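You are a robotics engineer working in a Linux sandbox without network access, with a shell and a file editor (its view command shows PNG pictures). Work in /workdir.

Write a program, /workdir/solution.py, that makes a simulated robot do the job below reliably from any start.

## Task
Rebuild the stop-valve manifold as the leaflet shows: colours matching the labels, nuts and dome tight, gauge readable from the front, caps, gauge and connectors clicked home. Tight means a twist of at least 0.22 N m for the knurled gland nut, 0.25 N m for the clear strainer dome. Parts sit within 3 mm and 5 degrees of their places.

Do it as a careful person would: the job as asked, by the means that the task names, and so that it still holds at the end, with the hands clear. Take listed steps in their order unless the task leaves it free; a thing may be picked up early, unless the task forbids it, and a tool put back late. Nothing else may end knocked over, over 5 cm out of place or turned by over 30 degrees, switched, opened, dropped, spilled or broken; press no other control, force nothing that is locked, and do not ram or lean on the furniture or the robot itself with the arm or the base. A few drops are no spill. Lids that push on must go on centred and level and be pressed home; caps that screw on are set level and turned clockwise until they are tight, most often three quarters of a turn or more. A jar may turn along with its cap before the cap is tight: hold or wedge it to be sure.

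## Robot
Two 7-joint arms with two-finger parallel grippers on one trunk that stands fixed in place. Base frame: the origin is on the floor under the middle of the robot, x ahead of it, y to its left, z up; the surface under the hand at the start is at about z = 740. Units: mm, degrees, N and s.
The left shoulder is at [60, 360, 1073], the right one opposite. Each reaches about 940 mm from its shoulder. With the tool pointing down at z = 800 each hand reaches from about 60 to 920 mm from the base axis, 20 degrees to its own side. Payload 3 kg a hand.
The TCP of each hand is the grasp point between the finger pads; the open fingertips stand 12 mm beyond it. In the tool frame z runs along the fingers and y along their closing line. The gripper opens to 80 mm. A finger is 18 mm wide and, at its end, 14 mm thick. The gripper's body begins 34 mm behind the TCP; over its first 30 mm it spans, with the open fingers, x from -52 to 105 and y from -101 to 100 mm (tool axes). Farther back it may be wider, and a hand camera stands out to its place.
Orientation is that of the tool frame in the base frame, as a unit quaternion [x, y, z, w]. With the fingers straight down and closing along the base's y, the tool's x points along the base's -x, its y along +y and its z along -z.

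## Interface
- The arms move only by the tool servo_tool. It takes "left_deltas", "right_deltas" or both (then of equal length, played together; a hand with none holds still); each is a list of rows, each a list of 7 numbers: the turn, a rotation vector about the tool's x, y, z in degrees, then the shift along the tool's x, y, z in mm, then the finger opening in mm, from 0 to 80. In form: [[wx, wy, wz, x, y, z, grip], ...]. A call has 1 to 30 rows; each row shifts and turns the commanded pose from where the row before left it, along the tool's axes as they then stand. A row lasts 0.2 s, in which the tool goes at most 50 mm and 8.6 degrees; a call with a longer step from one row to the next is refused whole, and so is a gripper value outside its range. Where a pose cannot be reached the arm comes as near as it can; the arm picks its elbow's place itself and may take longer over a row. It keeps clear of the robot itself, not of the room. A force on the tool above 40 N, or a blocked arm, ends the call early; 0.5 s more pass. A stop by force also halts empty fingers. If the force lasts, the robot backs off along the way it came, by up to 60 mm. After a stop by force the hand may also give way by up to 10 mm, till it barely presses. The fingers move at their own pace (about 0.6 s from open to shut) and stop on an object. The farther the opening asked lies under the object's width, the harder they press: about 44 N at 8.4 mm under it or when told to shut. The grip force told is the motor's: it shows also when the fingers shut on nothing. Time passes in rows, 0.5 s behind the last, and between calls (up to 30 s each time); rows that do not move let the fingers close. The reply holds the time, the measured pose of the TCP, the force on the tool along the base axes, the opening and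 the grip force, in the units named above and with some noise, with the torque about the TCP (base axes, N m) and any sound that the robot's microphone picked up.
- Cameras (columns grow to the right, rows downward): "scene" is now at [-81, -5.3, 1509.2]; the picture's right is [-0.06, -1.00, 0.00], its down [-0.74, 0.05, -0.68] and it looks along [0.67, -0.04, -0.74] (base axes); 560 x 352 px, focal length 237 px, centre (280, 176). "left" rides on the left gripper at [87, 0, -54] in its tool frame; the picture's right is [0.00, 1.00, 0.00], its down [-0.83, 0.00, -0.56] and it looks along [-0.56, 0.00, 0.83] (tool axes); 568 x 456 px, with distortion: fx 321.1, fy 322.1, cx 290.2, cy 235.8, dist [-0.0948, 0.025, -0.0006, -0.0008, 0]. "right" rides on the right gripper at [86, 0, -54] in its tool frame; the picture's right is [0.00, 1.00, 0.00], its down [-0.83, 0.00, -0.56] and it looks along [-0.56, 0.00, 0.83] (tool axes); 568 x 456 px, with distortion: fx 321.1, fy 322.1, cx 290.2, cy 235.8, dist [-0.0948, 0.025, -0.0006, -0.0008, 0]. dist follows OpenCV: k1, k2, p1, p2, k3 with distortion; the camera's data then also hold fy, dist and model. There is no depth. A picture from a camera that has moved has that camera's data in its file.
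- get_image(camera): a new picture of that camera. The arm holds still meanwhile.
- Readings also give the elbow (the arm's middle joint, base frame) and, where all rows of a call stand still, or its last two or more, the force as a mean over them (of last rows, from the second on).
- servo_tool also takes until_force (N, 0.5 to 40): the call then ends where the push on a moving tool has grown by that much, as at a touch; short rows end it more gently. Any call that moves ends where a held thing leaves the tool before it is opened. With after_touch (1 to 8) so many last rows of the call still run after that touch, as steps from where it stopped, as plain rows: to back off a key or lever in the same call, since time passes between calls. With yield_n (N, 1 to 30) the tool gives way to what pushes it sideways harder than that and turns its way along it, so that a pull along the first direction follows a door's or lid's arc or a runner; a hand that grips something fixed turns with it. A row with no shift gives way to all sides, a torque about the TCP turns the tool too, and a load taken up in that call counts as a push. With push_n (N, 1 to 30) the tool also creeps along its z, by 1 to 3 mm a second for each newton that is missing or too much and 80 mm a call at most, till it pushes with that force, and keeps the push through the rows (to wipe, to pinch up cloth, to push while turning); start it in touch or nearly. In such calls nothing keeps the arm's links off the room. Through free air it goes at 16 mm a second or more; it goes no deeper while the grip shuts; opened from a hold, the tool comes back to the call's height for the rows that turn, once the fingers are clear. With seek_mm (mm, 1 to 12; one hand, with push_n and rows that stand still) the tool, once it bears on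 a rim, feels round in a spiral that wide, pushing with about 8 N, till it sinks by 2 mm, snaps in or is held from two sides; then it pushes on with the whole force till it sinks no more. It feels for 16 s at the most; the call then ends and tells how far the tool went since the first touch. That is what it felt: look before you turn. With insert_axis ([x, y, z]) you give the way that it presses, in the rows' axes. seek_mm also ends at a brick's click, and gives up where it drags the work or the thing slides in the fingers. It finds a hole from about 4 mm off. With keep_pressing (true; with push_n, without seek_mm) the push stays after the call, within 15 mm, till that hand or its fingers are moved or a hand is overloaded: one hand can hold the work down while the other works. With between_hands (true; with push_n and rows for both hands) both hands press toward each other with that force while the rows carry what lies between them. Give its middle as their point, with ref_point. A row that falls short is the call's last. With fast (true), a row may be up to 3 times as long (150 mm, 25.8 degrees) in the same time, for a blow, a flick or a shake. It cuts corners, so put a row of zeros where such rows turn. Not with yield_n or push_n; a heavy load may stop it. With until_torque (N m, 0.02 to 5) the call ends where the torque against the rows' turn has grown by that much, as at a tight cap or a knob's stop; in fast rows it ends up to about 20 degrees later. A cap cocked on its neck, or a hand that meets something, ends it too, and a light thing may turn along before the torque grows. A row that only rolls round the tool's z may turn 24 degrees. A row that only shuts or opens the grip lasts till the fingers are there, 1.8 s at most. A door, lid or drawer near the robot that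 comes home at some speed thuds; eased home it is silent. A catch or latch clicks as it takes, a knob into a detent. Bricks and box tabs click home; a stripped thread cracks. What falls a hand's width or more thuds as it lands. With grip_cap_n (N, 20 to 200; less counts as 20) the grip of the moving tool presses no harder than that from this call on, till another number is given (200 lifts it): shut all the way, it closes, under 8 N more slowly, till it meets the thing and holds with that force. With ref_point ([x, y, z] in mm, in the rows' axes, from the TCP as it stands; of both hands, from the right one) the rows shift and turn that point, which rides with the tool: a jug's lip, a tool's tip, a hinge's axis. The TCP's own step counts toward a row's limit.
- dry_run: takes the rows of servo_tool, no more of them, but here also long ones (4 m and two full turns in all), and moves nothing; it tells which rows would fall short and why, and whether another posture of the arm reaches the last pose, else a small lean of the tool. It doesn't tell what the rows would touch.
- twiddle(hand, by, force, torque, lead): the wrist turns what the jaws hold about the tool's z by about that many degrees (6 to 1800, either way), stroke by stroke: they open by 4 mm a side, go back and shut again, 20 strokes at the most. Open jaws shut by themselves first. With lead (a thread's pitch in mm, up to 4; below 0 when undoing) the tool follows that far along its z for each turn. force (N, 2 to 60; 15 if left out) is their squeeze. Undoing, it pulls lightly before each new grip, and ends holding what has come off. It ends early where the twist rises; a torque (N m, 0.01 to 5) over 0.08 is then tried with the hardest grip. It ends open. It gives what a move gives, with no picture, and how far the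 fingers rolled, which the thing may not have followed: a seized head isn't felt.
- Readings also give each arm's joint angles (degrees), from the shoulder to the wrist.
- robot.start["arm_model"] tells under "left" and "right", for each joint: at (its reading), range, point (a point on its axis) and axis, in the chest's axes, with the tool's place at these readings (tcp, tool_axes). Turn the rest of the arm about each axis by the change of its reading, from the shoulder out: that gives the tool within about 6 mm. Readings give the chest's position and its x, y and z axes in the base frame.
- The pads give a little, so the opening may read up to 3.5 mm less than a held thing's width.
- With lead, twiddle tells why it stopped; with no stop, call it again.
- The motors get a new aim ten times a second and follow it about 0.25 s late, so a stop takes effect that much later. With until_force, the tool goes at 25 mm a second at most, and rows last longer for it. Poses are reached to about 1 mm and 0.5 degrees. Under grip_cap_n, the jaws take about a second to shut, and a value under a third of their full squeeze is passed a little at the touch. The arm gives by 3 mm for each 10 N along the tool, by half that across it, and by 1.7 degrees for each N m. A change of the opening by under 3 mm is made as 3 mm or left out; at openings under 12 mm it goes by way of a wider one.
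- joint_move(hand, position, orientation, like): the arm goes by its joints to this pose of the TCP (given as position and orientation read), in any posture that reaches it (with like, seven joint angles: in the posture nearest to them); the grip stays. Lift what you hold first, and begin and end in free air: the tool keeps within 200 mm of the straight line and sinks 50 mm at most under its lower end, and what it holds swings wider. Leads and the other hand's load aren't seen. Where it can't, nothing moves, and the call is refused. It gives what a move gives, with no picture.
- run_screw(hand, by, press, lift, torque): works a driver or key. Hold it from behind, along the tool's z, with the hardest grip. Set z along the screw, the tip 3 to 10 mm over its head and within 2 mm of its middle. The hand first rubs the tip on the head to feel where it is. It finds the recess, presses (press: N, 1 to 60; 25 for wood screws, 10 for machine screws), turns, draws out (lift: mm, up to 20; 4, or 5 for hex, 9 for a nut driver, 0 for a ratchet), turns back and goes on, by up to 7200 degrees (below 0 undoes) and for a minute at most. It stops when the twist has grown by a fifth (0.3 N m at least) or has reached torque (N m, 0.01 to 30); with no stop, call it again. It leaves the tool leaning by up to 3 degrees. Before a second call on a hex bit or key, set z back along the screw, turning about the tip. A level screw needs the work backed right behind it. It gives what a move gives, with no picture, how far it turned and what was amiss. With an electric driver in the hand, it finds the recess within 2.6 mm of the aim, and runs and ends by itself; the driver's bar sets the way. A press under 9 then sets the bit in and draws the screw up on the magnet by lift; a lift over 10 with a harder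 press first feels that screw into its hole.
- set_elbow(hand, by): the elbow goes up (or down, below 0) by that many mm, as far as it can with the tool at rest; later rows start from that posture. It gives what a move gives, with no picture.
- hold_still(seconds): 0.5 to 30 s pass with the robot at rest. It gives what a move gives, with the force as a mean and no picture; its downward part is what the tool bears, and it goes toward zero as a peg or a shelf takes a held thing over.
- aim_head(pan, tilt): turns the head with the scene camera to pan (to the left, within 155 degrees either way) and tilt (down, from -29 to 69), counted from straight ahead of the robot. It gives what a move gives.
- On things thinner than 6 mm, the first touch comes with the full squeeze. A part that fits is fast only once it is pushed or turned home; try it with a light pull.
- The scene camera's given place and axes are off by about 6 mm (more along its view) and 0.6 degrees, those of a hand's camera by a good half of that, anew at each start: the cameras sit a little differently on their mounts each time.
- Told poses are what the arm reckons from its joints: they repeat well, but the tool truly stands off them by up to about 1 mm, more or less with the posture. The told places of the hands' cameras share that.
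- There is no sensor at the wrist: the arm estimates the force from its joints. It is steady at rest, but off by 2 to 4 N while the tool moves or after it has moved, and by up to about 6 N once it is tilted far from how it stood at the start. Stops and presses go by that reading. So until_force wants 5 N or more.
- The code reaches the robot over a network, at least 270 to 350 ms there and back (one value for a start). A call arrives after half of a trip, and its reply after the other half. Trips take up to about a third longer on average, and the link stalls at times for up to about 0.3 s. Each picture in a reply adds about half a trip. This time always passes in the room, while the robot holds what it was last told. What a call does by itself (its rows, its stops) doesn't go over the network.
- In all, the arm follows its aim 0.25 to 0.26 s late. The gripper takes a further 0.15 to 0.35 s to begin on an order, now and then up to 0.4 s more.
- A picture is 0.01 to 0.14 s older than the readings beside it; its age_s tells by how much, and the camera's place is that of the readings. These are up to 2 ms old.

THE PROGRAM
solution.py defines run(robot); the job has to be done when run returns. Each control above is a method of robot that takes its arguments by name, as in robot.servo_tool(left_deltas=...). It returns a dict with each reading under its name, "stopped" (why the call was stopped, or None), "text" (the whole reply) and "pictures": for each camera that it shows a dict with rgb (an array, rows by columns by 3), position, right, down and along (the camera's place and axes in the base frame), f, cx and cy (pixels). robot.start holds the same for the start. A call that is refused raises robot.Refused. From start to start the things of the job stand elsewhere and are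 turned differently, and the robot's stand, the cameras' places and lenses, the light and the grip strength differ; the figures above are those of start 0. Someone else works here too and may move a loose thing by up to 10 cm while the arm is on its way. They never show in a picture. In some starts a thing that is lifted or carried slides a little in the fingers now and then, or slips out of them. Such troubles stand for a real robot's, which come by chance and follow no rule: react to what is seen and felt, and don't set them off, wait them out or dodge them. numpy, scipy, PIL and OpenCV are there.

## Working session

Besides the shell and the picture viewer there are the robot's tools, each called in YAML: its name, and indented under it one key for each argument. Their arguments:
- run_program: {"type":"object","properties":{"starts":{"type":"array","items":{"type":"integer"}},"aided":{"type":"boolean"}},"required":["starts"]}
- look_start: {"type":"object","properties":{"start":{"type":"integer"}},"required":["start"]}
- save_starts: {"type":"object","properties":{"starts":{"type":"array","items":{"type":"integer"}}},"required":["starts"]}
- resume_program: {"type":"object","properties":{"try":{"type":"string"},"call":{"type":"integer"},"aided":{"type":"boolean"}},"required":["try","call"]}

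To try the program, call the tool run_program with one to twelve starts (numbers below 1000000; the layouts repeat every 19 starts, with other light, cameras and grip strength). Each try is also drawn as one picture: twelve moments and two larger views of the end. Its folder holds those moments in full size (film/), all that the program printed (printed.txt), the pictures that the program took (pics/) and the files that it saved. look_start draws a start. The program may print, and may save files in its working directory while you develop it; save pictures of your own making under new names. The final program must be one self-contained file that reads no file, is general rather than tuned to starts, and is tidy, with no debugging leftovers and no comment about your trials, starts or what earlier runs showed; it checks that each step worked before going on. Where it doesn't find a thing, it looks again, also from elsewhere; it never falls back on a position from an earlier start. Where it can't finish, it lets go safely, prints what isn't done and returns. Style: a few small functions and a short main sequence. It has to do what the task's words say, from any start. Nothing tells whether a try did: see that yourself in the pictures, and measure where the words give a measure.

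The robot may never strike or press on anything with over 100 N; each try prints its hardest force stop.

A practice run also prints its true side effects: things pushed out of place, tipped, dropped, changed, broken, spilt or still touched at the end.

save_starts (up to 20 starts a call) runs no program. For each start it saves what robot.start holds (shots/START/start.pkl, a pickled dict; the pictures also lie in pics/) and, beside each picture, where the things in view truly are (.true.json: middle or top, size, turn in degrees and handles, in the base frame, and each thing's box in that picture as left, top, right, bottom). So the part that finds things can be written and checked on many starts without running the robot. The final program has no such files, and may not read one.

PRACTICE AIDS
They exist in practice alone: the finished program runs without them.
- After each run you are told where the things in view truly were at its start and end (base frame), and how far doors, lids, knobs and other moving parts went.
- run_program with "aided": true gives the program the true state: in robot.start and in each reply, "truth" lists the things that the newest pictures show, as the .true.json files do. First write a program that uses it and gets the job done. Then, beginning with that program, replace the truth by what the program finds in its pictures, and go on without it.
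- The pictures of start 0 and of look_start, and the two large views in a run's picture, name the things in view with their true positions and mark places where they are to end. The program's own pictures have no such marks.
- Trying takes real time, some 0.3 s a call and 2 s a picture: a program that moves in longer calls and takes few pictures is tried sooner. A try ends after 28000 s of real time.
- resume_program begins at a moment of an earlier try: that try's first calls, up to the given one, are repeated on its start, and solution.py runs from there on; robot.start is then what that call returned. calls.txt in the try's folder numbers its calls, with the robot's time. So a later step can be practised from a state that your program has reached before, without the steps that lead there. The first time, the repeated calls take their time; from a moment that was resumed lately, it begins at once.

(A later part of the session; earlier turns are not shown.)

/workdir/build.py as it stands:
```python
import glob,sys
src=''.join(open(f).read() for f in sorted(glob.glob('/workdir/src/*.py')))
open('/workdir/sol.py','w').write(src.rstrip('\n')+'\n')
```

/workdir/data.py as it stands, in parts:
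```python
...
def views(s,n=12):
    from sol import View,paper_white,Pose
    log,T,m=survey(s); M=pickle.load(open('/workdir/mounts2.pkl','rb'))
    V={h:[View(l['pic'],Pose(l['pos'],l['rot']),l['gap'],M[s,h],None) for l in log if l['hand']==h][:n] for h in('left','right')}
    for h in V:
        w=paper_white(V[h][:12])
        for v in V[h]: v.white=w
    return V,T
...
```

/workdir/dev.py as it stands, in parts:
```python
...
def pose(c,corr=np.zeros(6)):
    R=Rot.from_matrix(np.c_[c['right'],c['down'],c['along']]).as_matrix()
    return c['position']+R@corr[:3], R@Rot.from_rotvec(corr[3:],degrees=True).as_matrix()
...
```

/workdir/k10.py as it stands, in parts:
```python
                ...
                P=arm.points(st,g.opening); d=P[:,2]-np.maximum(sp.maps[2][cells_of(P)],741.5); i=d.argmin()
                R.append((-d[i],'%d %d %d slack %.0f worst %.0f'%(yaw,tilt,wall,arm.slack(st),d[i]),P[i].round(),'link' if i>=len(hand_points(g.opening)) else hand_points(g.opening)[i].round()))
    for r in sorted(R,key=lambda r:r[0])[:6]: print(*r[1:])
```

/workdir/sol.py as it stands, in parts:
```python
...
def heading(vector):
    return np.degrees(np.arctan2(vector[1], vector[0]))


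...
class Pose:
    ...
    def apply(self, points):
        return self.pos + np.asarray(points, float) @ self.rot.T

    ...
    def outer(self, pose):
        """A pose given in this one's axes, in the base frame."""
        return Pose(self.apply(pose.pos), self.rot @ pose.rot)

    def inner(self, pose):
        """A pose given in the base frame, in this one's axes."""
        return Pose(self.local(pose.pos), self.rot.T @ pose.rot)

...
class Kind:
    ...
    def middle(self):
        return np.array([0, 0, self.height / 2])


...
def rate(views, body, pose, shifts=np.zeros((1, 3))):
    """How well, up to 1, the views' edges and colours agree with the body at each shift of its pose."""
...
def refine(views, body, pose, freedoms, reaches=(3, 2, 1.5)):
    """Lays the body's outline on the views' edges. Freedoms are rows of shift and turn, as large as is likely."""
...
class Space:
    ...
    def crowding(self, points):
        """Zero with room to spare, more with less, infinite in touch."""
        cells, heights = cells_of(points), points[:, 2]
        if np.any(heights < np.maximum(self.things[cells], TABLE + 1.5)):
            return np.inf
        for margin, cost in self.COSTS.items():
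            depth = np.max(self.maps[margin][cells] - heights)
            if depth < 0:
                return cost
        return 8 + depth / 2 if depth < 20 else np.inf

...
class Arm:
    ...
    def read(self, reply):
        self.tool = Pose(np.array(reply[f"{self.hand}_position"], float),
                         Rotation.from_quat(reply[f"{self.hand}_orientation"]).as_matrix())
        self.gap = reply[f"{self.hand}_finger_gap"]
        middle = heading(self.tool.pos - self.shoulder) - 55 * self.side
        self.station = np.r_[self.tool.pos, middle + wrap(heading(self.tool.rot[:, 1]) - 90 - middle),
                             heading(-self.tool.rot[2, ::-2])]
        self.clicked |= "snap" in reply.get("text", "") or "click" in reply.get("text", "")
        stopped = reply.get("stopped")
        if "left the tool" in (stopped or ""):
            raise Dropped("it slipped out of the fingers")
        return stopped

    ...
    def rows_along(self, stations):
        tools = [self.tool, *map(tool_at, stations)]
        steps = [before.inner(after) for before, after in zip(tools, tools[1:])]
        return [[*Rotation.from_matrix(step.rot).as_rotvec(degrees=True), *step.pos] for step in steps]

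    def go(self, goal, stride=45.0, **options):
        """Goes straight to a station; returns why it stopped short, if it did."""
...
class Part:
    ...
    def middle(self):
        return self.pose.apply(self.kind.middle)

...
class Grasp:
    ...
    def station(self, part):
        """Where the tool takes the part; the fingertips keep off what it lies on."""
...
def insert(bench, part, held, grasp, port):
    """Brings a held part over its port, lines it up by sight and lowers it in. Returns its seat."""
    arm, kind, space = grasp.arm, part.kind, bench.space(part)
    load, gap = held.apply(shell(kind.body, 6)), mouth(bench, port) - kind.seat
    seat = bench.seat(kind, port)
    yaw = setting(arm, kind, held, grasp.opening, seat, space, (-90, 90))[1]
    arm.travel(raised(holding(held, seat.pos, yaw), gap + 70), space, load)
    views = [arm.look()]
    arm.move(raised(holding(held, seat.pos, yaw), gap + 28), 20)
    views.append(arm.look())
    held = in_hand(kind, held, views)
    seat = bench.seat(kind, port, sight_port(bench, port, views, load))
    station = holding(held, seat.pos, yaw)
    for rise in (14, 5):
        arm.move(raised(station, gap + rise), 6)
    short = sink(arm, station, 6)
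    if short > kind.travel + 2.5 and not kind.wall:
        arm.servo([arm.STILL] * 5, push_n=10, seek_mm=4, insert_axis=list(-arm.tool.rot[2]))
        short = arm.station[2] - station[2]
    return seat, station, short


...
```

View /workdir/pics/m1.png

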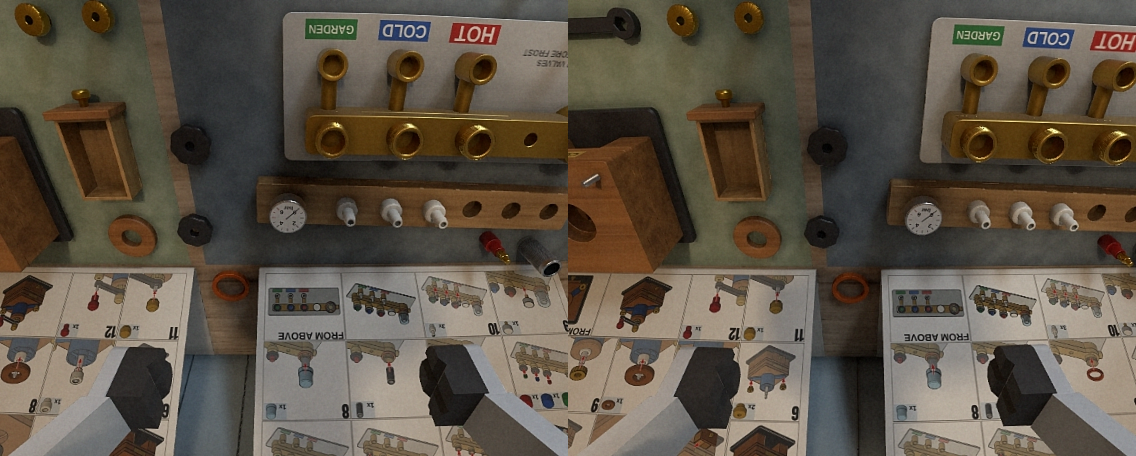

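```bash
cd /workdir && sed -i 's/return 8 + depth \/ 2 if depth < 20/return 8 + depth if depth < 20/' src/e_room.py && cat > harness.py <<'E'


# ======== development harness
import pickle as _pk, time as _time, traceback as _tb
np.set_printoptions(precision=1, suppress=True, linewidth=200)
_LOG = open('log.txt', 'w'); _VIEWS = []; _S = dict(tag='', truth=[], calls=0, clock=0)
def _log(*a): print('[%d]' % _S['calls'], *a, file=_LOG, flush=True)
def _ang(p): return np.array([np.degrees(np.arcsin(p.rot[0, 2])), np.degrees(np.arcsin(p.rot[1, 2]))])
class _Robot:
    def __init__(self, robot): self._r = robot; self.start = robot.start; self.Refused = robot.Refused
    def __getattr__(self, name):
        def f(**k):
            r = getattr(self._r, name)(**k); _S['calls'] += 1; _S['clock'] = r.get('clock', _S['clock'])
            if r.get('truth'): _S['truth'] = r['truth']
            extra = [l for l in r['text'].split('\n') if any(w in l for w in ('heard', 'stopped', 'rolled', 'first touch', 'seek', 'felt'))]
            if extra and name != 'dry_run':
                h = k.get('hand') or ('left' if 'left_deltas' in k else 'right')
                _log('   ', name, {a: b for a, b in k.items() if 'deltas' not in a and a != 'insert_axis'}, np.array(r[h + '_position']), 'F', np.array(r[h + '_force']), 'gap', r[h + '_finger_gap'], ' | '.join(extra)[:230].replace('the force on the tool changed by as much as was asked', 'TOUCH'))
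            return r
        return f
def _wrap(name, after=None, before=None, owner=None):
    owner = owner or globals(); get = (lambda: owner[name]) if isinstance(owner, dict) else (lambda: getattr(owner, name)); f = get()
    def g(*a, **k):
        pre = before(*a, **k) if before else None
        r = f(*a, **k)
        if after: after(r, pre, *a, **k)
        return r
    if isinstance(owner, dict): owner[name] = g
    else: setattr(owner, name, g)
def _look(v, pre, arm):
    _VIEWS.append(dict(tag=_S['tag'], call=_S['calls'], hand=arm.hand, tool=(v.tool.pos, v.tool.rot), gap=v.gap, mount=arm.mount, white=arm.white, truth=_S['truth'], pic={k: x for k, x in v.picture.items() if k != 'rgb'}))
    v.number = len(_VIEWS) - 1
_EV = []
def _ev(what, views, **k): _EV.append(dict(what=what, views=[getattr(v, 'number', -1) for v in views], **k))
def _truth(part):
    c = [t for t in _S['truth'] if part.kind.name.split()[-1] in t['name']]
    if not c: return ''
    t = min(c, key=lambda t: norm(t['centre'][:2] - part.middle[:2])); return 'err %s' % (part.middle - t['centre'])
exec(open('/workdir/hooks.py').read())
_run = run
def run(robot):
    t = _time.time()
    try: _run(_Robot(robot))
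    except Exception: _log(_tb.format_exc()); print(_tb.format_exc()[-500:])
    _pk.dump(dict(views=_VIEWS, events=_EV), open('views.pkl', 'wb')); print('calls', _S['calls'], 'clock', _S['clock'], 'real', round(_time.time() - t))
E
cat > hooks.py <<'E'
def _p(r, pre, bench, kind, port):
    part, g, spot = r; _S['tag'] = kind.name
    _log('PLAN', kind.name, port, part.pose.pos, 'lean %.0f' % part.pose.lean, g.arm.hand, 'yaw %.0f tilt %.0f h %.0f' % (g.yaw, g.tilt, g.height), 'stage %s' % spot.pos if spot else '')
_wrap('plan', _p)
def _o(r, pre, part, views, *a):
    if _S['tag']:
        _log('  seen #%d' % views[-1].number, part.pose.pos, 'lean %.0f spin %.0f' % (part.pose.lean, heading(part.pose.rot[:, 0])), 'rate %.2f last %.2f' % (r, rate(views[-1:], part.visible, part.pose)[0]), _truth(part))
        _ev('observe', views, kind=part.kind.name, pose=(part.pose.pos, part.pose.rot))
_wrap('observe', _o)
_wrap('pick', lambda r, pre, b, part, g: _log('  held', r.pos, _ang(r), 'gap', g.arm.gap))
def _ih(r, pre, kind, held, views):
    tool = views[-1].tool
    ways = np.array([np.r_[4 * tool.rot[:, 0], 0, 0, 0], np.r_[4 * tool.rot[:, 2], 0, 0, 0], np.r_[0, 0, 0, 6 * tool.rot[:, 1]]])
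    o = []
    for v in views:
        s = v.tool.inner(refine([v], kind.body, v.tool.outer(held), ways, (10, 6, 3, 2)))
        o += ['#%d' % v.number, s.apply(kind.middle) - held.apply(kind.middle), '%.1f' % (_ang(s) - _ang(held))[0], 'r %.2f/%.2f' % (rate([v], kind.body, v.tool.outer(held))[0], rate([v], kind.body, v.tool.outer(s))[0])]
    _log('  inhand', *o); _ev('inhand', views, kind=kind.name, pose=(held.pos, held.rot))
_wrap('in_hand', _ih)
def _sp(r, pre, bench, port, views, load):
    _log('  port', r.apply((*port, 0)), 'vs survey', r.apply((*port, 0)) - bench.manifold.apply((*port, 0))); _ev('port', views, port=port, fitted=[tuple(vars(g).values()) for g in bench.fitted], pose=(r.pos, r.rot), load=load)
_wrap('sight_port', _sp)
_wrap('sink', lambda r, pre, arm, st, f: _log('  sink', f, 'short %.1f' % r, 'side', (arm.station - st)[:2], 'yaw %.0f tilt %.1f' % tuple(arm.station[3:])))
_wrap('look', _look, owner=Arm)
E
cat > dev.sh <<'E'
#!/bin/bash
cd /workdir; python3 build.py; python3 - <<'X'
h=open('harness.py').read().replace("exec(open('/workdir/hooks.py').read())\n",open('hooks.py').read())
open('solution.py','w').write(open('sol.py').read()+h)
X
python3 -m py_compile solution.py && echo built
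E
chmod +x dev.sh; ./dev.sh
```

```text
built
```

run_program:
  starts: [4,7]
  aided: true

```text
start 4: the program ran to its end; ended at 232 s after 119 calls; force stops 0; side effects: none; picture: runs/014_start4/film.png
truly, at the start (base frame, mm): red valve cartridge middle [732.0, 178.0, 767.0], turned 145.0 degrees; black handwheel middle [426.0, -186.0, 746.0], turned 178.0 degrees; blue valve cartridge middle [467.0, -33.0, 767.0], turned 35.0 degrees; black handwheel middle [613.0, -335.0, 746.0], turned 53.0 degrees; green valve cartridge middle [807.0, 123.0, 767.0], turned 156.0 degrees; black handwheel middle [501.0, -204.0, 746.0], turned 76.0 degrees; orange sealing ring middle [725.0, -351.0, 744.0], turned 83.0 degrees; gauze strainer middle [506.0, 61.0, 768.0], turned 23.0 degrees; knurled gland nut middle [510.0, 157.0, 747.0], turned -93.0 degrees; red index cap middle [474.0, -101.0, 747.0], turned -105.0 degrees; white hose connector middle [750.0, -48.0, 771.0], turned -89.0 degrees; knurled gland nut middle [601.0, 163.0, 747.0], turned -77.0 degrees; blue index cap middle [527.0, -56.0, 747.0], turned -92.0 degrees; white hose connector middle [751.0, -98.0, 771.0], turned -89.0 degrees; knurled gland nut middle [674.0, 161.0, 747.0], turned -74.0 degrees; green index cap middle [518.0, 2.0, 747.0], turned -56.0 degrees
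truly, at the end (base frame, mm): red valve cartridge middle [651.0, -62.0, 813.0], turned 132.0 degrees; black handwheel middle [426.0, -186.0, 746.0], turned 178.0 degrees; blue valve cartridge middle [651.0, -128.0, 813.0], turned 5.0 degrees; black handwheel middle [613.0, -335.0, 746.0], turned 53.0 degrees; green valve cartridge middle [651.0, -194.0, 813.0], turned 156.0 degrees; black handwheel middle [501.0, -204.0, 746.0], turned 76.0 degrees; orange sealing ring middle [725.0, -351.0, 744.0], turned 83.0 degrees; gauze strainer middle [506.0, 61.0, 768.0], turned 23.0 degrees; white hose connector middle [750.0, -48.0, 771.0], turned -89.0 degrees; white hose connector middle [751.0, -98.0, 771.0], turned -89.0 degrees; white hose connector middle [751.0, -148.0, 771.0], turned -89.0 degrees; clear strainer dome middle [804.0, 180.0, 767.0], turned -90.0 degrees; pressure gauge middle [753.0, -213.0, 768.0], turned -89.0 degrees; brass manifold middle [621.0, -62.0, 773.0], turned -90.0 degrees; drilled block middle [750.0, -58.0, 750.0], turned -89.0 degrees; crank arm middle [553.0, -556.0, 753.0], turned -90.0 degrees
bench, part, grasp)
  File "solution.py", line 1178, in g
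    r = f(*a, **k)
  File "solution.py", line 1032, in pick
    other.travel(other.rest, bench.space())
    ~~~~~~~~~~~~^^^^^^^^^^^^^^^^^^^^^^^^^^^
  File "solution.py", line 807, in travel
    self.move(station, 25 if len(load) else 45)
    ~~~~~~~~~^^^^^^^^^^^^^^^^^^^^^^^^^^^^^^^^^^
  File "solution.py", line 736, in move
    raise Trouble(f"the {self.hand} arm stopped: {stopped}")
<run_path>.Trouble: the left arm stopped: out of reach

calls 119 clock 232.2 real 110

start 7: the program ran to its end; ended at 104 s after 57 calls; force stops 0; side effects: none; picture: runs/014_start7/film.png
truly, at the start (base frame, mm): red valve cartridge middle [802.0, 32.0, 767.0], turned -143.0 degrees; black handwheel middle [583.0, -192.0, 746.0], turned 0.0 degrees; blue valve cartridge middle [425.0, 294.0, 767.0], turned -147.0 degrees; black handwheel middle [454.0, 79.0, 746.0], turned 97.0 degrees; green valve cartridge middle [359.0, 155.0, 767.0], turned 46.0 degrees; black handwheel middle [674.0, -230.0, 746.0], turned -82.0 degrees; orange sealing ring middle [799.0, -190.0, 744.0], turned 1.0 degrees; gauze strainer middle [397.0, 211.0, 768.0], turned -140.0 degrees; knurled gland nut middle [483.0, 171.0, 747.0], turned -99.0 degrees; red index cap middle [507.0, 11.0, 747.0], turned -69.0 degrees; white hose connector middle [737.0, 54.0, 771.0], turned -88.0 degrees; knurled gland nut middle [549.0, 300.0, 747.0], turned 18.0 degrees; blue index cap middle [522.0, -75.0, 747.0], turned 54.0 degrees; white hose connector middle [739.0, 4.0, 771.0], turned -88.0 degrees; knurled gland nut middle [729.0, 272.0, 747.0], turned -86.0 degrees; green index cap middle [522.0, 52.0, 747.0], turned -105.0 degrees
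truly, at the end (base frame, mm): red valve cartridge middle [802.0, 32.0, 767.0], turned -143.0 degrees; black handwheel middle [583.0, -192.0, 746.0], turned 0.0 degrees; blue valve cartridge middle [425.0, 294.0, 767.0], turned -147.0 degrees; black handwheel middle [454.0, 79.0, 746.0], turned 97.0 degrees; green valve cartridge middle [359.0, 155.0, 767.0], turned 46.0 degrees; black handwheel middle [674.0, -230.0, 746.0], turned -82.0 degrees; orange sealing ring middle [799.0, -190.0, 744.0], turned 1.0 degrees; gauze strainer middle [397.0, 211.0, 768.0], turned -140.0 degrees; knurled gland nut middle [483.0, 171.0, 747.0], turned -99.0 degrees; white hose connector middle [737.0, 54.0, 771.0], turned -88.0 degrees; knurled gland nut middle [549.0, 300.0, 747.0], turned 18.0 degrees; white hose connector middle [739.0, 4.0, 771.0], turned -88.0 degrees; knurled gland nut middle [729.0, 272.0, 747.0], turned -86.0 degrees; white hose connector middle [741.0, -46.0, 771.0], turned -88.0 degrees; clear strainer dome middle [797.0, 290.0, 767.0], turned -80.0 degrees; pressure gauge middle [744.0, -111.0, 768.0], turned -88.0 degrees
, line 1178, in g
    r = f(*a, **k)
  File "solution.py", line 1033, in pick
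    arm.travel(raised(grasp.station(part), 110), bench.space())
    ~~~~~~~~~~^^^^^^^^^^^^^^^^^^^^^^^^^^^^^^^^^^^^^^^^^^^^^^^^^
  File "solution.py", line 807, in travel
    self.move(station, 25 if len(load) else 45)
    ~~~~~~~~~^^^^^^^^^^^^^^^^^^^^^^^^^^^^^^^^^^
  File "solution.py", line 736, in move
    raise Trouble(f"the {self.hand} arm stopped: {stopped}")
<run_path>.Trouble: the left arm stopped: out of reach

calls 57 clock 103.5 real 61
```

```bash
cd /workdir && wc -l sol.py; grep -v '^  \|^Trace\|^$\|^<run' runs/014_start4/log.txt | cut -c1-220; grep -v '^  \|^Trace\|^$\|^<run' runs/014_start7/log.txt | cut -c1-200; tail -n 4 runs/014_start7/calls.txt | cut -c1-400;  tail -n 4 runs/014_start4/calls.txt | cut -c1-400; ls runs/014_start4
```

```text
1153 sol.py
[55] PLAN red cartridge (0, 0) [732.3 177.6 740.1] lean 0 left yaw -15 tilt 0 h 48 
[59]   seen #24 [732.8 177.5 738.1] lean 0 spin 0 rate 0.46 last 0.46 err [ 0.8 -0.5 -2.1]
[61]   seen #25 [732.6 177.7 739.2] lean 0 spin 0 rate 0.53 last 0.53 err [ 0.6 -0.3 -1. ]
[63]   seen #26 [732.2 177.7 739.9] lean 0 spin 0 rate 0.51 last 0.43 err [ 0.2 -0.3 -0.3]
[64]   held [ 0.6 -0.2 50.5] [-0.1  0.2] gap 8.6
[69]   inhand #27 [1.3 0.  0.6] 4.2 r 0.54/0.56 #28 [ 0.8 -0.  -0.5] 0.6 r 0.54/0.55
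[69]   port [650.9 -61.5 739.9] vs survey [-0.2 -0.   0.7]
[72]     servo_tool {'until_force': 6} [651.2 -61.5 836.8] F [ 0.1 -0.3  0.5] gap 8.6 stopped in row 15 (left hand): TOUCH; the commanded pose now lies on the row's line, as far along as the tool got
[72]   sink 6 short 0.4 side [-0.3  0.1] yaw -30 tilt 0.5
[74] PLAN blue cartridge (0, -66) [467.3 -33.6 739.7] lean 0 right yaw 45 tilt 0 h 48 
[80]   seen #29 [467.4 -32.7 739.1] lean 0 spin 0 rate 0.52 last 0.52 err [ 0.4  0.3 -1.1]
[82]   seen #30 [467.4 -33.  739.6] lean 0 spin 0 rate 0.54 last 0.50 err [ 0.4 -0.  -0.6]
[84]   seen #31 [467.3 -32.9 739.7] lean 0 spin 0 rate 0.53 last 0.45 err [ 0.3  0.1 -0.5]
[85]   held [-0.1  0.1 50.7] [ 0.  -0.1] gap 8.8
[90]   inhand #32 [ 1.3 -0.  -1. ] 1.2 r 0.51/0.52 #33 [ 1.3  0.  -1. ] 1.1 r 0.54/0.53
[90]   port [ 651.2 -127.7  740. ] vs survey [ 0.1 -0.2  0.8]
[93]     servo_tool {'until_force': 6} [ 651.4 -127.5  836.5] F [-1.3 -0.5  1.4] gap 8.8 stopped in row 15 (right hand): TOUCH; the commanded pose now lies on the row's line, as far along as the tool got
[93]   sink 6 short -0.3 side [0.3 0.3] yaw 15 tilt -0.3
[95] PLAN green cartridge (0, -132) [807.5 122.5 740.3] lean 0 left yaw -45 tilt 5 h 48 
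[101]   seen #34 [807.7 122.3 738.5] lean 0 spin 0 rate 0.47 last 0.47 err [ 0.7 -0.7 -1.7]
[103]   seen #35 [807.4 122.4 739.4] lean 0 spin 0 rate 0.50 last 0.48 err [ 0.4 -0.6 -0.8]
[105]   seen #36 [807.5 122.4 739.5] lean 0 spin 0 rate 0.48 last 0.38 err [ 0.5 -0.6 -0.7]
[106]   held [ 3.6  0.3 51.3] [-4.9 -0.3] gap 8.6
[111]   inhand #37 [ 1.2 -0.  -1.6] 1.3 r 0.54/0.50 #38 [ 1.2  0.  -1.5] 0.7 r 0.55/0.51
[111]   port [ 651.1 -193.8  740. ] vs survey [-0.  -0.3  0.8]
[114]     servo_tool {'until_force': 6} [ 650.7 -193.4  836.7] F [-1.5  0.9 -0.6] gap 8.6 stopped in row 16 (left hand): TOUCH; the commanded pose now lies on the row's line, as far along as the tool got
[114]   sink 6 short -0.7 side [0.3 0.1] yaw -45 tilt 4.6
[116] PLAN gland nut (0, 0) [510.3 157.5 740.2] lean 0 right yaw 45 tilt 0 h 16 
[119] Traceback (most recent call last):
[54] PLAN red cartridge (0, 0) [802.6  31.5 740.7] lean 0 left yaw -15 tilt 5 h 48 
[57] Traceback (most recent call last):
54 66.8 s servo_tool
55 101.3 s servo_tool
56 102.4 s servo_tool
57 103.5 s servo_tool
116 225.4 s servo_tool
117 230.0 s servo_tool
118 231.1 s servo_tool
119 232.2 s servo_tool
calls.txt
film
film.png
log.txt
pics
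printed.txt
solution.py
views.pkl
```

```bash
cd /workdir && wc -l src/*; cat > solution.py <<'E'
import sys; sys.path.insert(0,'/workdir')
from sol import *
np.set_printoptions(precision=1, suppress=True, linewidth=200)
def run(robot):
    L=Arm(robot,'left'); R=Arm(robot,'right'); f=open('log.txt','w')
    R.go(R.rest); L.go(L.rest)
    def test(A,g):
        dr=robot.dry_run(**{A.hand+'_deltas':[[*r,80] for r in A.rows_along([g])]})['text']
        s=A.go(g); print(A.hand,g,'slack %.0f'%A.slack(g),s,A.station-g,np.array(A.reply[A.hand+'_joint angles']),dr[:150].replace('\n',' '),file=f,flush=True)
    rd=Arm.read
    def read(self,reply): self.reply=reply; return rd(self,reply)
    Arm.read=read
    test(L,np.array([802.6,31.5,900,-15,5]))
    test(L,np.array([790,37,900,-15,5]))
    test(L,np.array([802.6,31.5,900,-15,5]))
    test(L,np.array([802.6,31.5,860,-15,5]))
    for az,dyaw,tilt,z in((-20,0,0,900),(-20,60,0,900),(-20,-180,0,900),(-20,0,15,900),(-20,-180,-25,900),(-20,-180,-45,940),(-20,-140,-20,900),(-20,-40,20,900)):
        e=np.array([np.cos(np.radians(az)),np.sin(np.radians(az)),0])
        def at(r): return np.r_[(L.shoulder+r*e)[:2],z,az+dyaw,tilt]
        L.go(np.r_[at(590)[:2],L.station[2:]]); L.go(at(590))
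        for slack in (20,10,3,-3):
            r=next(r for r in range(600,960) if L.slack(at(r))<slack)
            test(L,at(r))
E
```

```text
   96 src/a_head.py
  164 src/b_view.py
  170 src/c_shapes.py
  101 src/d_match.py
   48 src/d_search.py
   82 src/e_room.py
  146 src/f_arm.py
   96 src/g_plan.py
   98 src/h_bench.py
  152 src/i_job.py
 1153 total
```

run_program:
  starts: [7]
  aided: true

```text
start 7: the program ran to its end; ended at 160 s after 109 calls; force stops 0; side effects: none; picture: runs/015_start7/film.png
truly, at the start (base frame, mm): red valve cartridge middle [802.0, 32.0, 767.0], turned -143.0 degrees; black handwheel middle [583.0, -192.0, 746.0], turned 0.0 degrees; blue valve cartridge middle [425.0, 294.0, 767.0], turned -147.0 degrees; black handwheel middle [454.0, 79.0, 746.0], turned 97.0 degrees; green valve cartridge middle [359.0, 155.0, 767.0], turned 46.0 degrees; black handwheel middle [674.0, -230.0, 746.0], turned -82.0 degrees; orange sealing ring middle [799.0, -190.0, 744.0], turned 1.0 degrees; gauze strainer middle [397.0, 211.0, 768.0], turned -140.0 degrees; knurled gland nut middle [483.0, 171.0, 747.0], turned -99.0 degrees; red index cap middle [507.0, 11.0, 747.0], turned -69.0 degrees; white hose connector middle [737.0, 54.0, 771.0], turned -88.0 degrees; knurled gland nut middle [549.0, 300.0, 747.0], turned 18.0 degrees; blue index cap middle [522.0, -75.0, 747.0], turned 54.0 degrees; white hose connector middle [739.0, 4.0, 771.0], turned -88.0 degrees; knurled gland nut middle [729.0, 272.0, 747.0], turned -86.0 degrees; green index cap middle [522.0, 52.0, 747.0], turned -105.0 degrees
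truly, at the end (base frame, mm): red valve cartridge middle [802.0, 32.0, 767.0], turned -143.0 degrees; black handwheel middle [583.0, -192.0, 746.0], turned 0.0 degrees; blue valve cartridge middle [425.0, 294.0, 767.0], turned -147.0 degrees; black handwheel middle [454.0, 79.0, 746.0], turned 97.0 degrees; green valve cartridge middle [359.0, 155.0, 767.0], turned 46.0 degrees; black handwheel middle [674.0, -230.0, 746.0], turned -82.0 degrees; orange sealing ring middle [799.0, -190.0, 744.0], turned 1.0 degrees; gauze strainer middle [397.0, 211.0, 768.0], turned -140.0 degrees; knurled gland nut middle [483.0, 171.0, 747.0], turned -99.0 degrees; red index cap middle [507.0, 11.0, 747.0], turned -69.0 degrees; white hose connector middle [737.0, 54.0, 771.0], turned -88.0 degrees; knurled gland nut middle [549.0, 300.0, 747.0], turned 18.0 degrees; blue index cap middle [522.0, -75.0, 747.0], turned 54.0 degrees; white hose connector middle [739.0, 4.0, 771.0], turned -88.0 degrees; knurled gland nut middle [729.0, 272.0, 747.0], turned -86.0 degrees; green index cap middle [522.0, 52.0, 747.0], turned -105.0 degrees
```

```bash
cd /workdir && cut -c1-250 runs/015_start7/log.txt
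```

```text
left [802.6  31.5 900.  -15.    5. ] slack 12 None [-0.9 -1.3 -0.9  0.1 -0.3] [21.9 62.2  4.8 47.3 -5.7 66.2 11. ] every row is in reach
left [790  37 900 -15   5] slack 26 None [0.4 0.7 0.7 0.  0.4] [21.  55.9  5.  58.7 -5.6 60.3 11.2] every row is in reach
left [802.6  31.5 900.  -15.    5. ] slack 12 None [-0.2 -0.3  0.1 -0.1 -0.1] [21.6 61.8  5.  47.9 -5.4 65.6 10.8] every row is in reach
left [802.6  31.5 860.  -15.    5. ] slack 12 None [ 0.7  0.6 -0.2  0.1 -0.3] [21.8 65.4  4.6 47.1 -5.7 62.9 11. ] every row is in reach
left [799.5  90.8 900.  -20.    0. ] slack 19 None [-0.  -0.3  0.1 -0.1 -0.2] [17.  58.4  5.9 52.8 -5.4 69.3  1.9] every row is in reach
left [808.9  87.4 900.  -20.    0. ] slack 9 None [-0.1  0.5  0.   0.4  0.3] [17.4 61.9  5.6 46.6 -5.5 71.4  2.2] every row is in reach
left [815.5  85.  900.  -20.    0. ] slack 2 None [-0.2  0.1  0.4 -0.1  0.1] [17.8 67.4  5.8 36.5 -5.1 76.2  1.1] every row is in reach
left [821.2  83.  900.  -20.    0. ] slack -4 out of reach [-2.4  1.1 -0.7 -0.   0.2] [19.1 73.2  3.5 26.  -3.6 80.7  0.6] left hand would fall short: row 1 (row 1: the arm is stretched; short by 4.0 mm and 0.0 degrees; no clear posture reaches the l
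left [799.5  90.8 900.   40.    0. ] slack 19 None [-0.  -0.2 -0.3  0.1 -0.4] [21.4 58.2 -2.8 53.1  2.9 68.9 59. ] every row is in reach
left [808.9  87.4 900.   40.    0. ] slack 9 None [ 0.1 -0.  -0.6 -0.4  0. ] [21.3 63.  -2.9 44.4  2.5 72.8 58.8] every row is in reach
left [815.5  85.  900.   40.    0. ] slack 2 None [-0.1 -0.4  0.8  0.1  0.1] [21.1 65.8 -2.8 39.3  2.7 74.5 59.4] every row is in reach
left [821.2  83.  900.   40.    0. ] slack -4 out of reach [-3.4  1.1  0.2  0.1  0. ] [20.7 74.7 -3.1 23.1  3.2 82.2 59.6] left hand would fall short: row 1 (row 1: the arm is stretched; short by 3.0 mm and 0.0 degrees; no clear posture reaches the l
left [ 799.5   90.8  900.  -200.     0. ] slack 19 None [-0.2 -0.4 -0.3  0.2  0.1] [   6.8   60.9   25.9   52.6  -23.9   70.9 -171.4] every row is in reach
left [ 808.9   87.4  900.  -200.     0. ] slack 9 None [ 0.1 -0.5  0.3 -0.4 -0.2] [   8.7   64.9   25.7   44.9  -23.7   73.9 -173.3] every row is in reach
left [ 815.5   85.   900.  -200.     0. ] slack 2 None [-0.1  0.3  0.   0.2 -0. ] [  11.2   69.4   24.8   35.7  -23.7   77.9 -174.1] every row is in reach
left [ 821.2   83.   900.  -200.     0. ] slack -4 out of reach [-3.3  1.3 -0.2 -0.1 -0.1] [  14.2   71.9   19.5   29.7  -18.9   79.9 -176.3] left hand would fall short: row 1 (row 1: the arm is stretched; short by 4.0 mm and 0.0 degrees; no clear po
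left [847.5  73.4 900.  -20.   15. ] slack 20 None [ 0.1 -0.2 -1.2 -0.2 -0.5] [19.9 60.9  0.1 52.6  0.1 52.  -0.3] every row is in reach
left [856.9  70.  900.  -20.   15. ] slack 10 None [-0.5 -0.1 -0.3 -0.2  0. ] [20.  64.4  0.  46.2 -0.1 54.3 -0.2] every row is in reach
left [863.4  67.6 900.  -20.   15. ] slack 3 None [0.2 0.1 0.3 0.3 0.1] [20.1 69.3 -0.2 37.2 -0.1 58.4  0.4] every row is in reach
left [869.1  65.5 900.  -20.   15. ] slack -3 out of reach [-2.7  1.1  0.1 -0.3  0.1] [20.1 73.1 -0.2 30.3  0.1 61.4 -0.3] every row is in reach
left [ 873.8   63.8  900.  -200.   -25. ] slack 20 None [ 0.3 -0.5 -0.5  0.1  0. ] [   6.4   65.7   26.    52.5  -31.2   41.9 -168. ] every row is in reach
left [ 883.2   60.4  900.  -200.   -25. ] slack 10 None [-0.8  0.1  0.3 -0.3 -0.1] [   7.9   69.1   26.3   45.8  -30.5   44.6 -170.3] every row is in reach
left [ 889.7   58.   900.  -200.   -25. ] slack 3 None [-0.3  0.1 -0.3  0.2 -0.1] [  10.3   73.6   26.1   36.7  -29.6   48.2 -171.9] every row is in reach
left [ 895.4   55.9  900.  -200.   -25. ] slack -3 out of reach [-2.5  0.4  1.  -0.3 -0.3] [  13.3   79.2   25.7   25.6  -28.    52.6 -175.1] left hand would fall short: row 1 (row 1: the arm is stretched; short by 4.0 mm and 0.0 degrees; no clear po
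left [ 911.4   50.1  940.  -200.   -45. ] slack 20 None [-0.2  0.1 -0.6  0.1  0.5] [  -0.4   72.9   41.4   49.   -60.6   27.  -155.1] every row is in reach
left [ 920.8   46.7  940.  -200.   -45. ] slack 10 None [ 0.1 -0.2  0.   0.1  0. ] [   2.5   76.7   42.4   41.2  -58.9   28.9 -159.2] every row is in reach
left [ 927.3   44.3  940.  -200.   -45. ] slack 3 None [-0.1  0.4  1.  -0.  -0.2] [   5.6   80.5   43.7   33.   -56.6   31.  -163.9] every row is in reach
left [ 933.    42.3  940.  -200.   -45. ] slack -3 out of reach [-3.5  1.9  1.3  0.2 -0.5] [   9.6   84.7   45.    23.5  -54.5   33.7 -168.5] left hand would fall short: row 1 (row 1: the arm is stretched; short by 4.0 mm and 0.0 degrees; no clear po
left [ 847.5   73.4  900.  -160.   -20. ] slack 19 None [-0.4  0.4  0.6 -0.  -0.1] [   6.1   65.1   32.9   51.6  -50.1   59.2 -119.1] every row is in reach
left [ 856.9   70.   900.  -160.   -20. ] slack 9 None [-0.1 -0.3 -0.5 -0.  -0.1] [   8.8   69.4   32.6   43.2  -49.3   61.7 -121.8] every row is in reach
left [ 863.4   67.6  900.  -160.   -20. ] slack 2 None [-0.   0.4 -0.1 -0.1  0.4] [  12.6   74.9   32.3   31.5  -47.9   65.8 -125.9] every row is in reach
left [ 869.1   65.5  900.  -160.   -20. ] slack -4 out of reach [-4.5  0.4  1.2 -0.3 -0. ] [  16.1   78.7   29.3   22.9  -44.7   68.  -128.9] left hand would fall short: row 1 (row 1: the arm is stretched; short by 5.0 mm and 0.0 degrees; no clear po
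left [847.5  73.4 900.  -60.   20. ] slack 19 None [ 0.1  0.  -0.6 -0.  -0.1] [  5.   63.3  24.5  53.2  -9.5  51.7 -41.2] every row is in reach
left [856.9  70.  900.  -60.   20. ] slack 9 None [-0.4  0.1 -0.1 -0.1 -0.1] [  6.9  67.2  24.1  45.4  -9.6  55.3 -41.7] every row is in reach
left [863.4  67.6 900.  -60.   20. ] slack 2 None [ 0.1 -0.8  0.3 -0.1 -0.1] [  9.4  72.6  23.7  34.7  -9.5  60.1 -42.3] every row is in reach
left [869.1  65.5 900.  -60.   20. ] slack -4 out of reach [-2.7  2.3  0.1 -0.1  0.1] [ 11.5  75.5  20.5  28.3  -6.4  62.6 -43.5] every row is in reach
```

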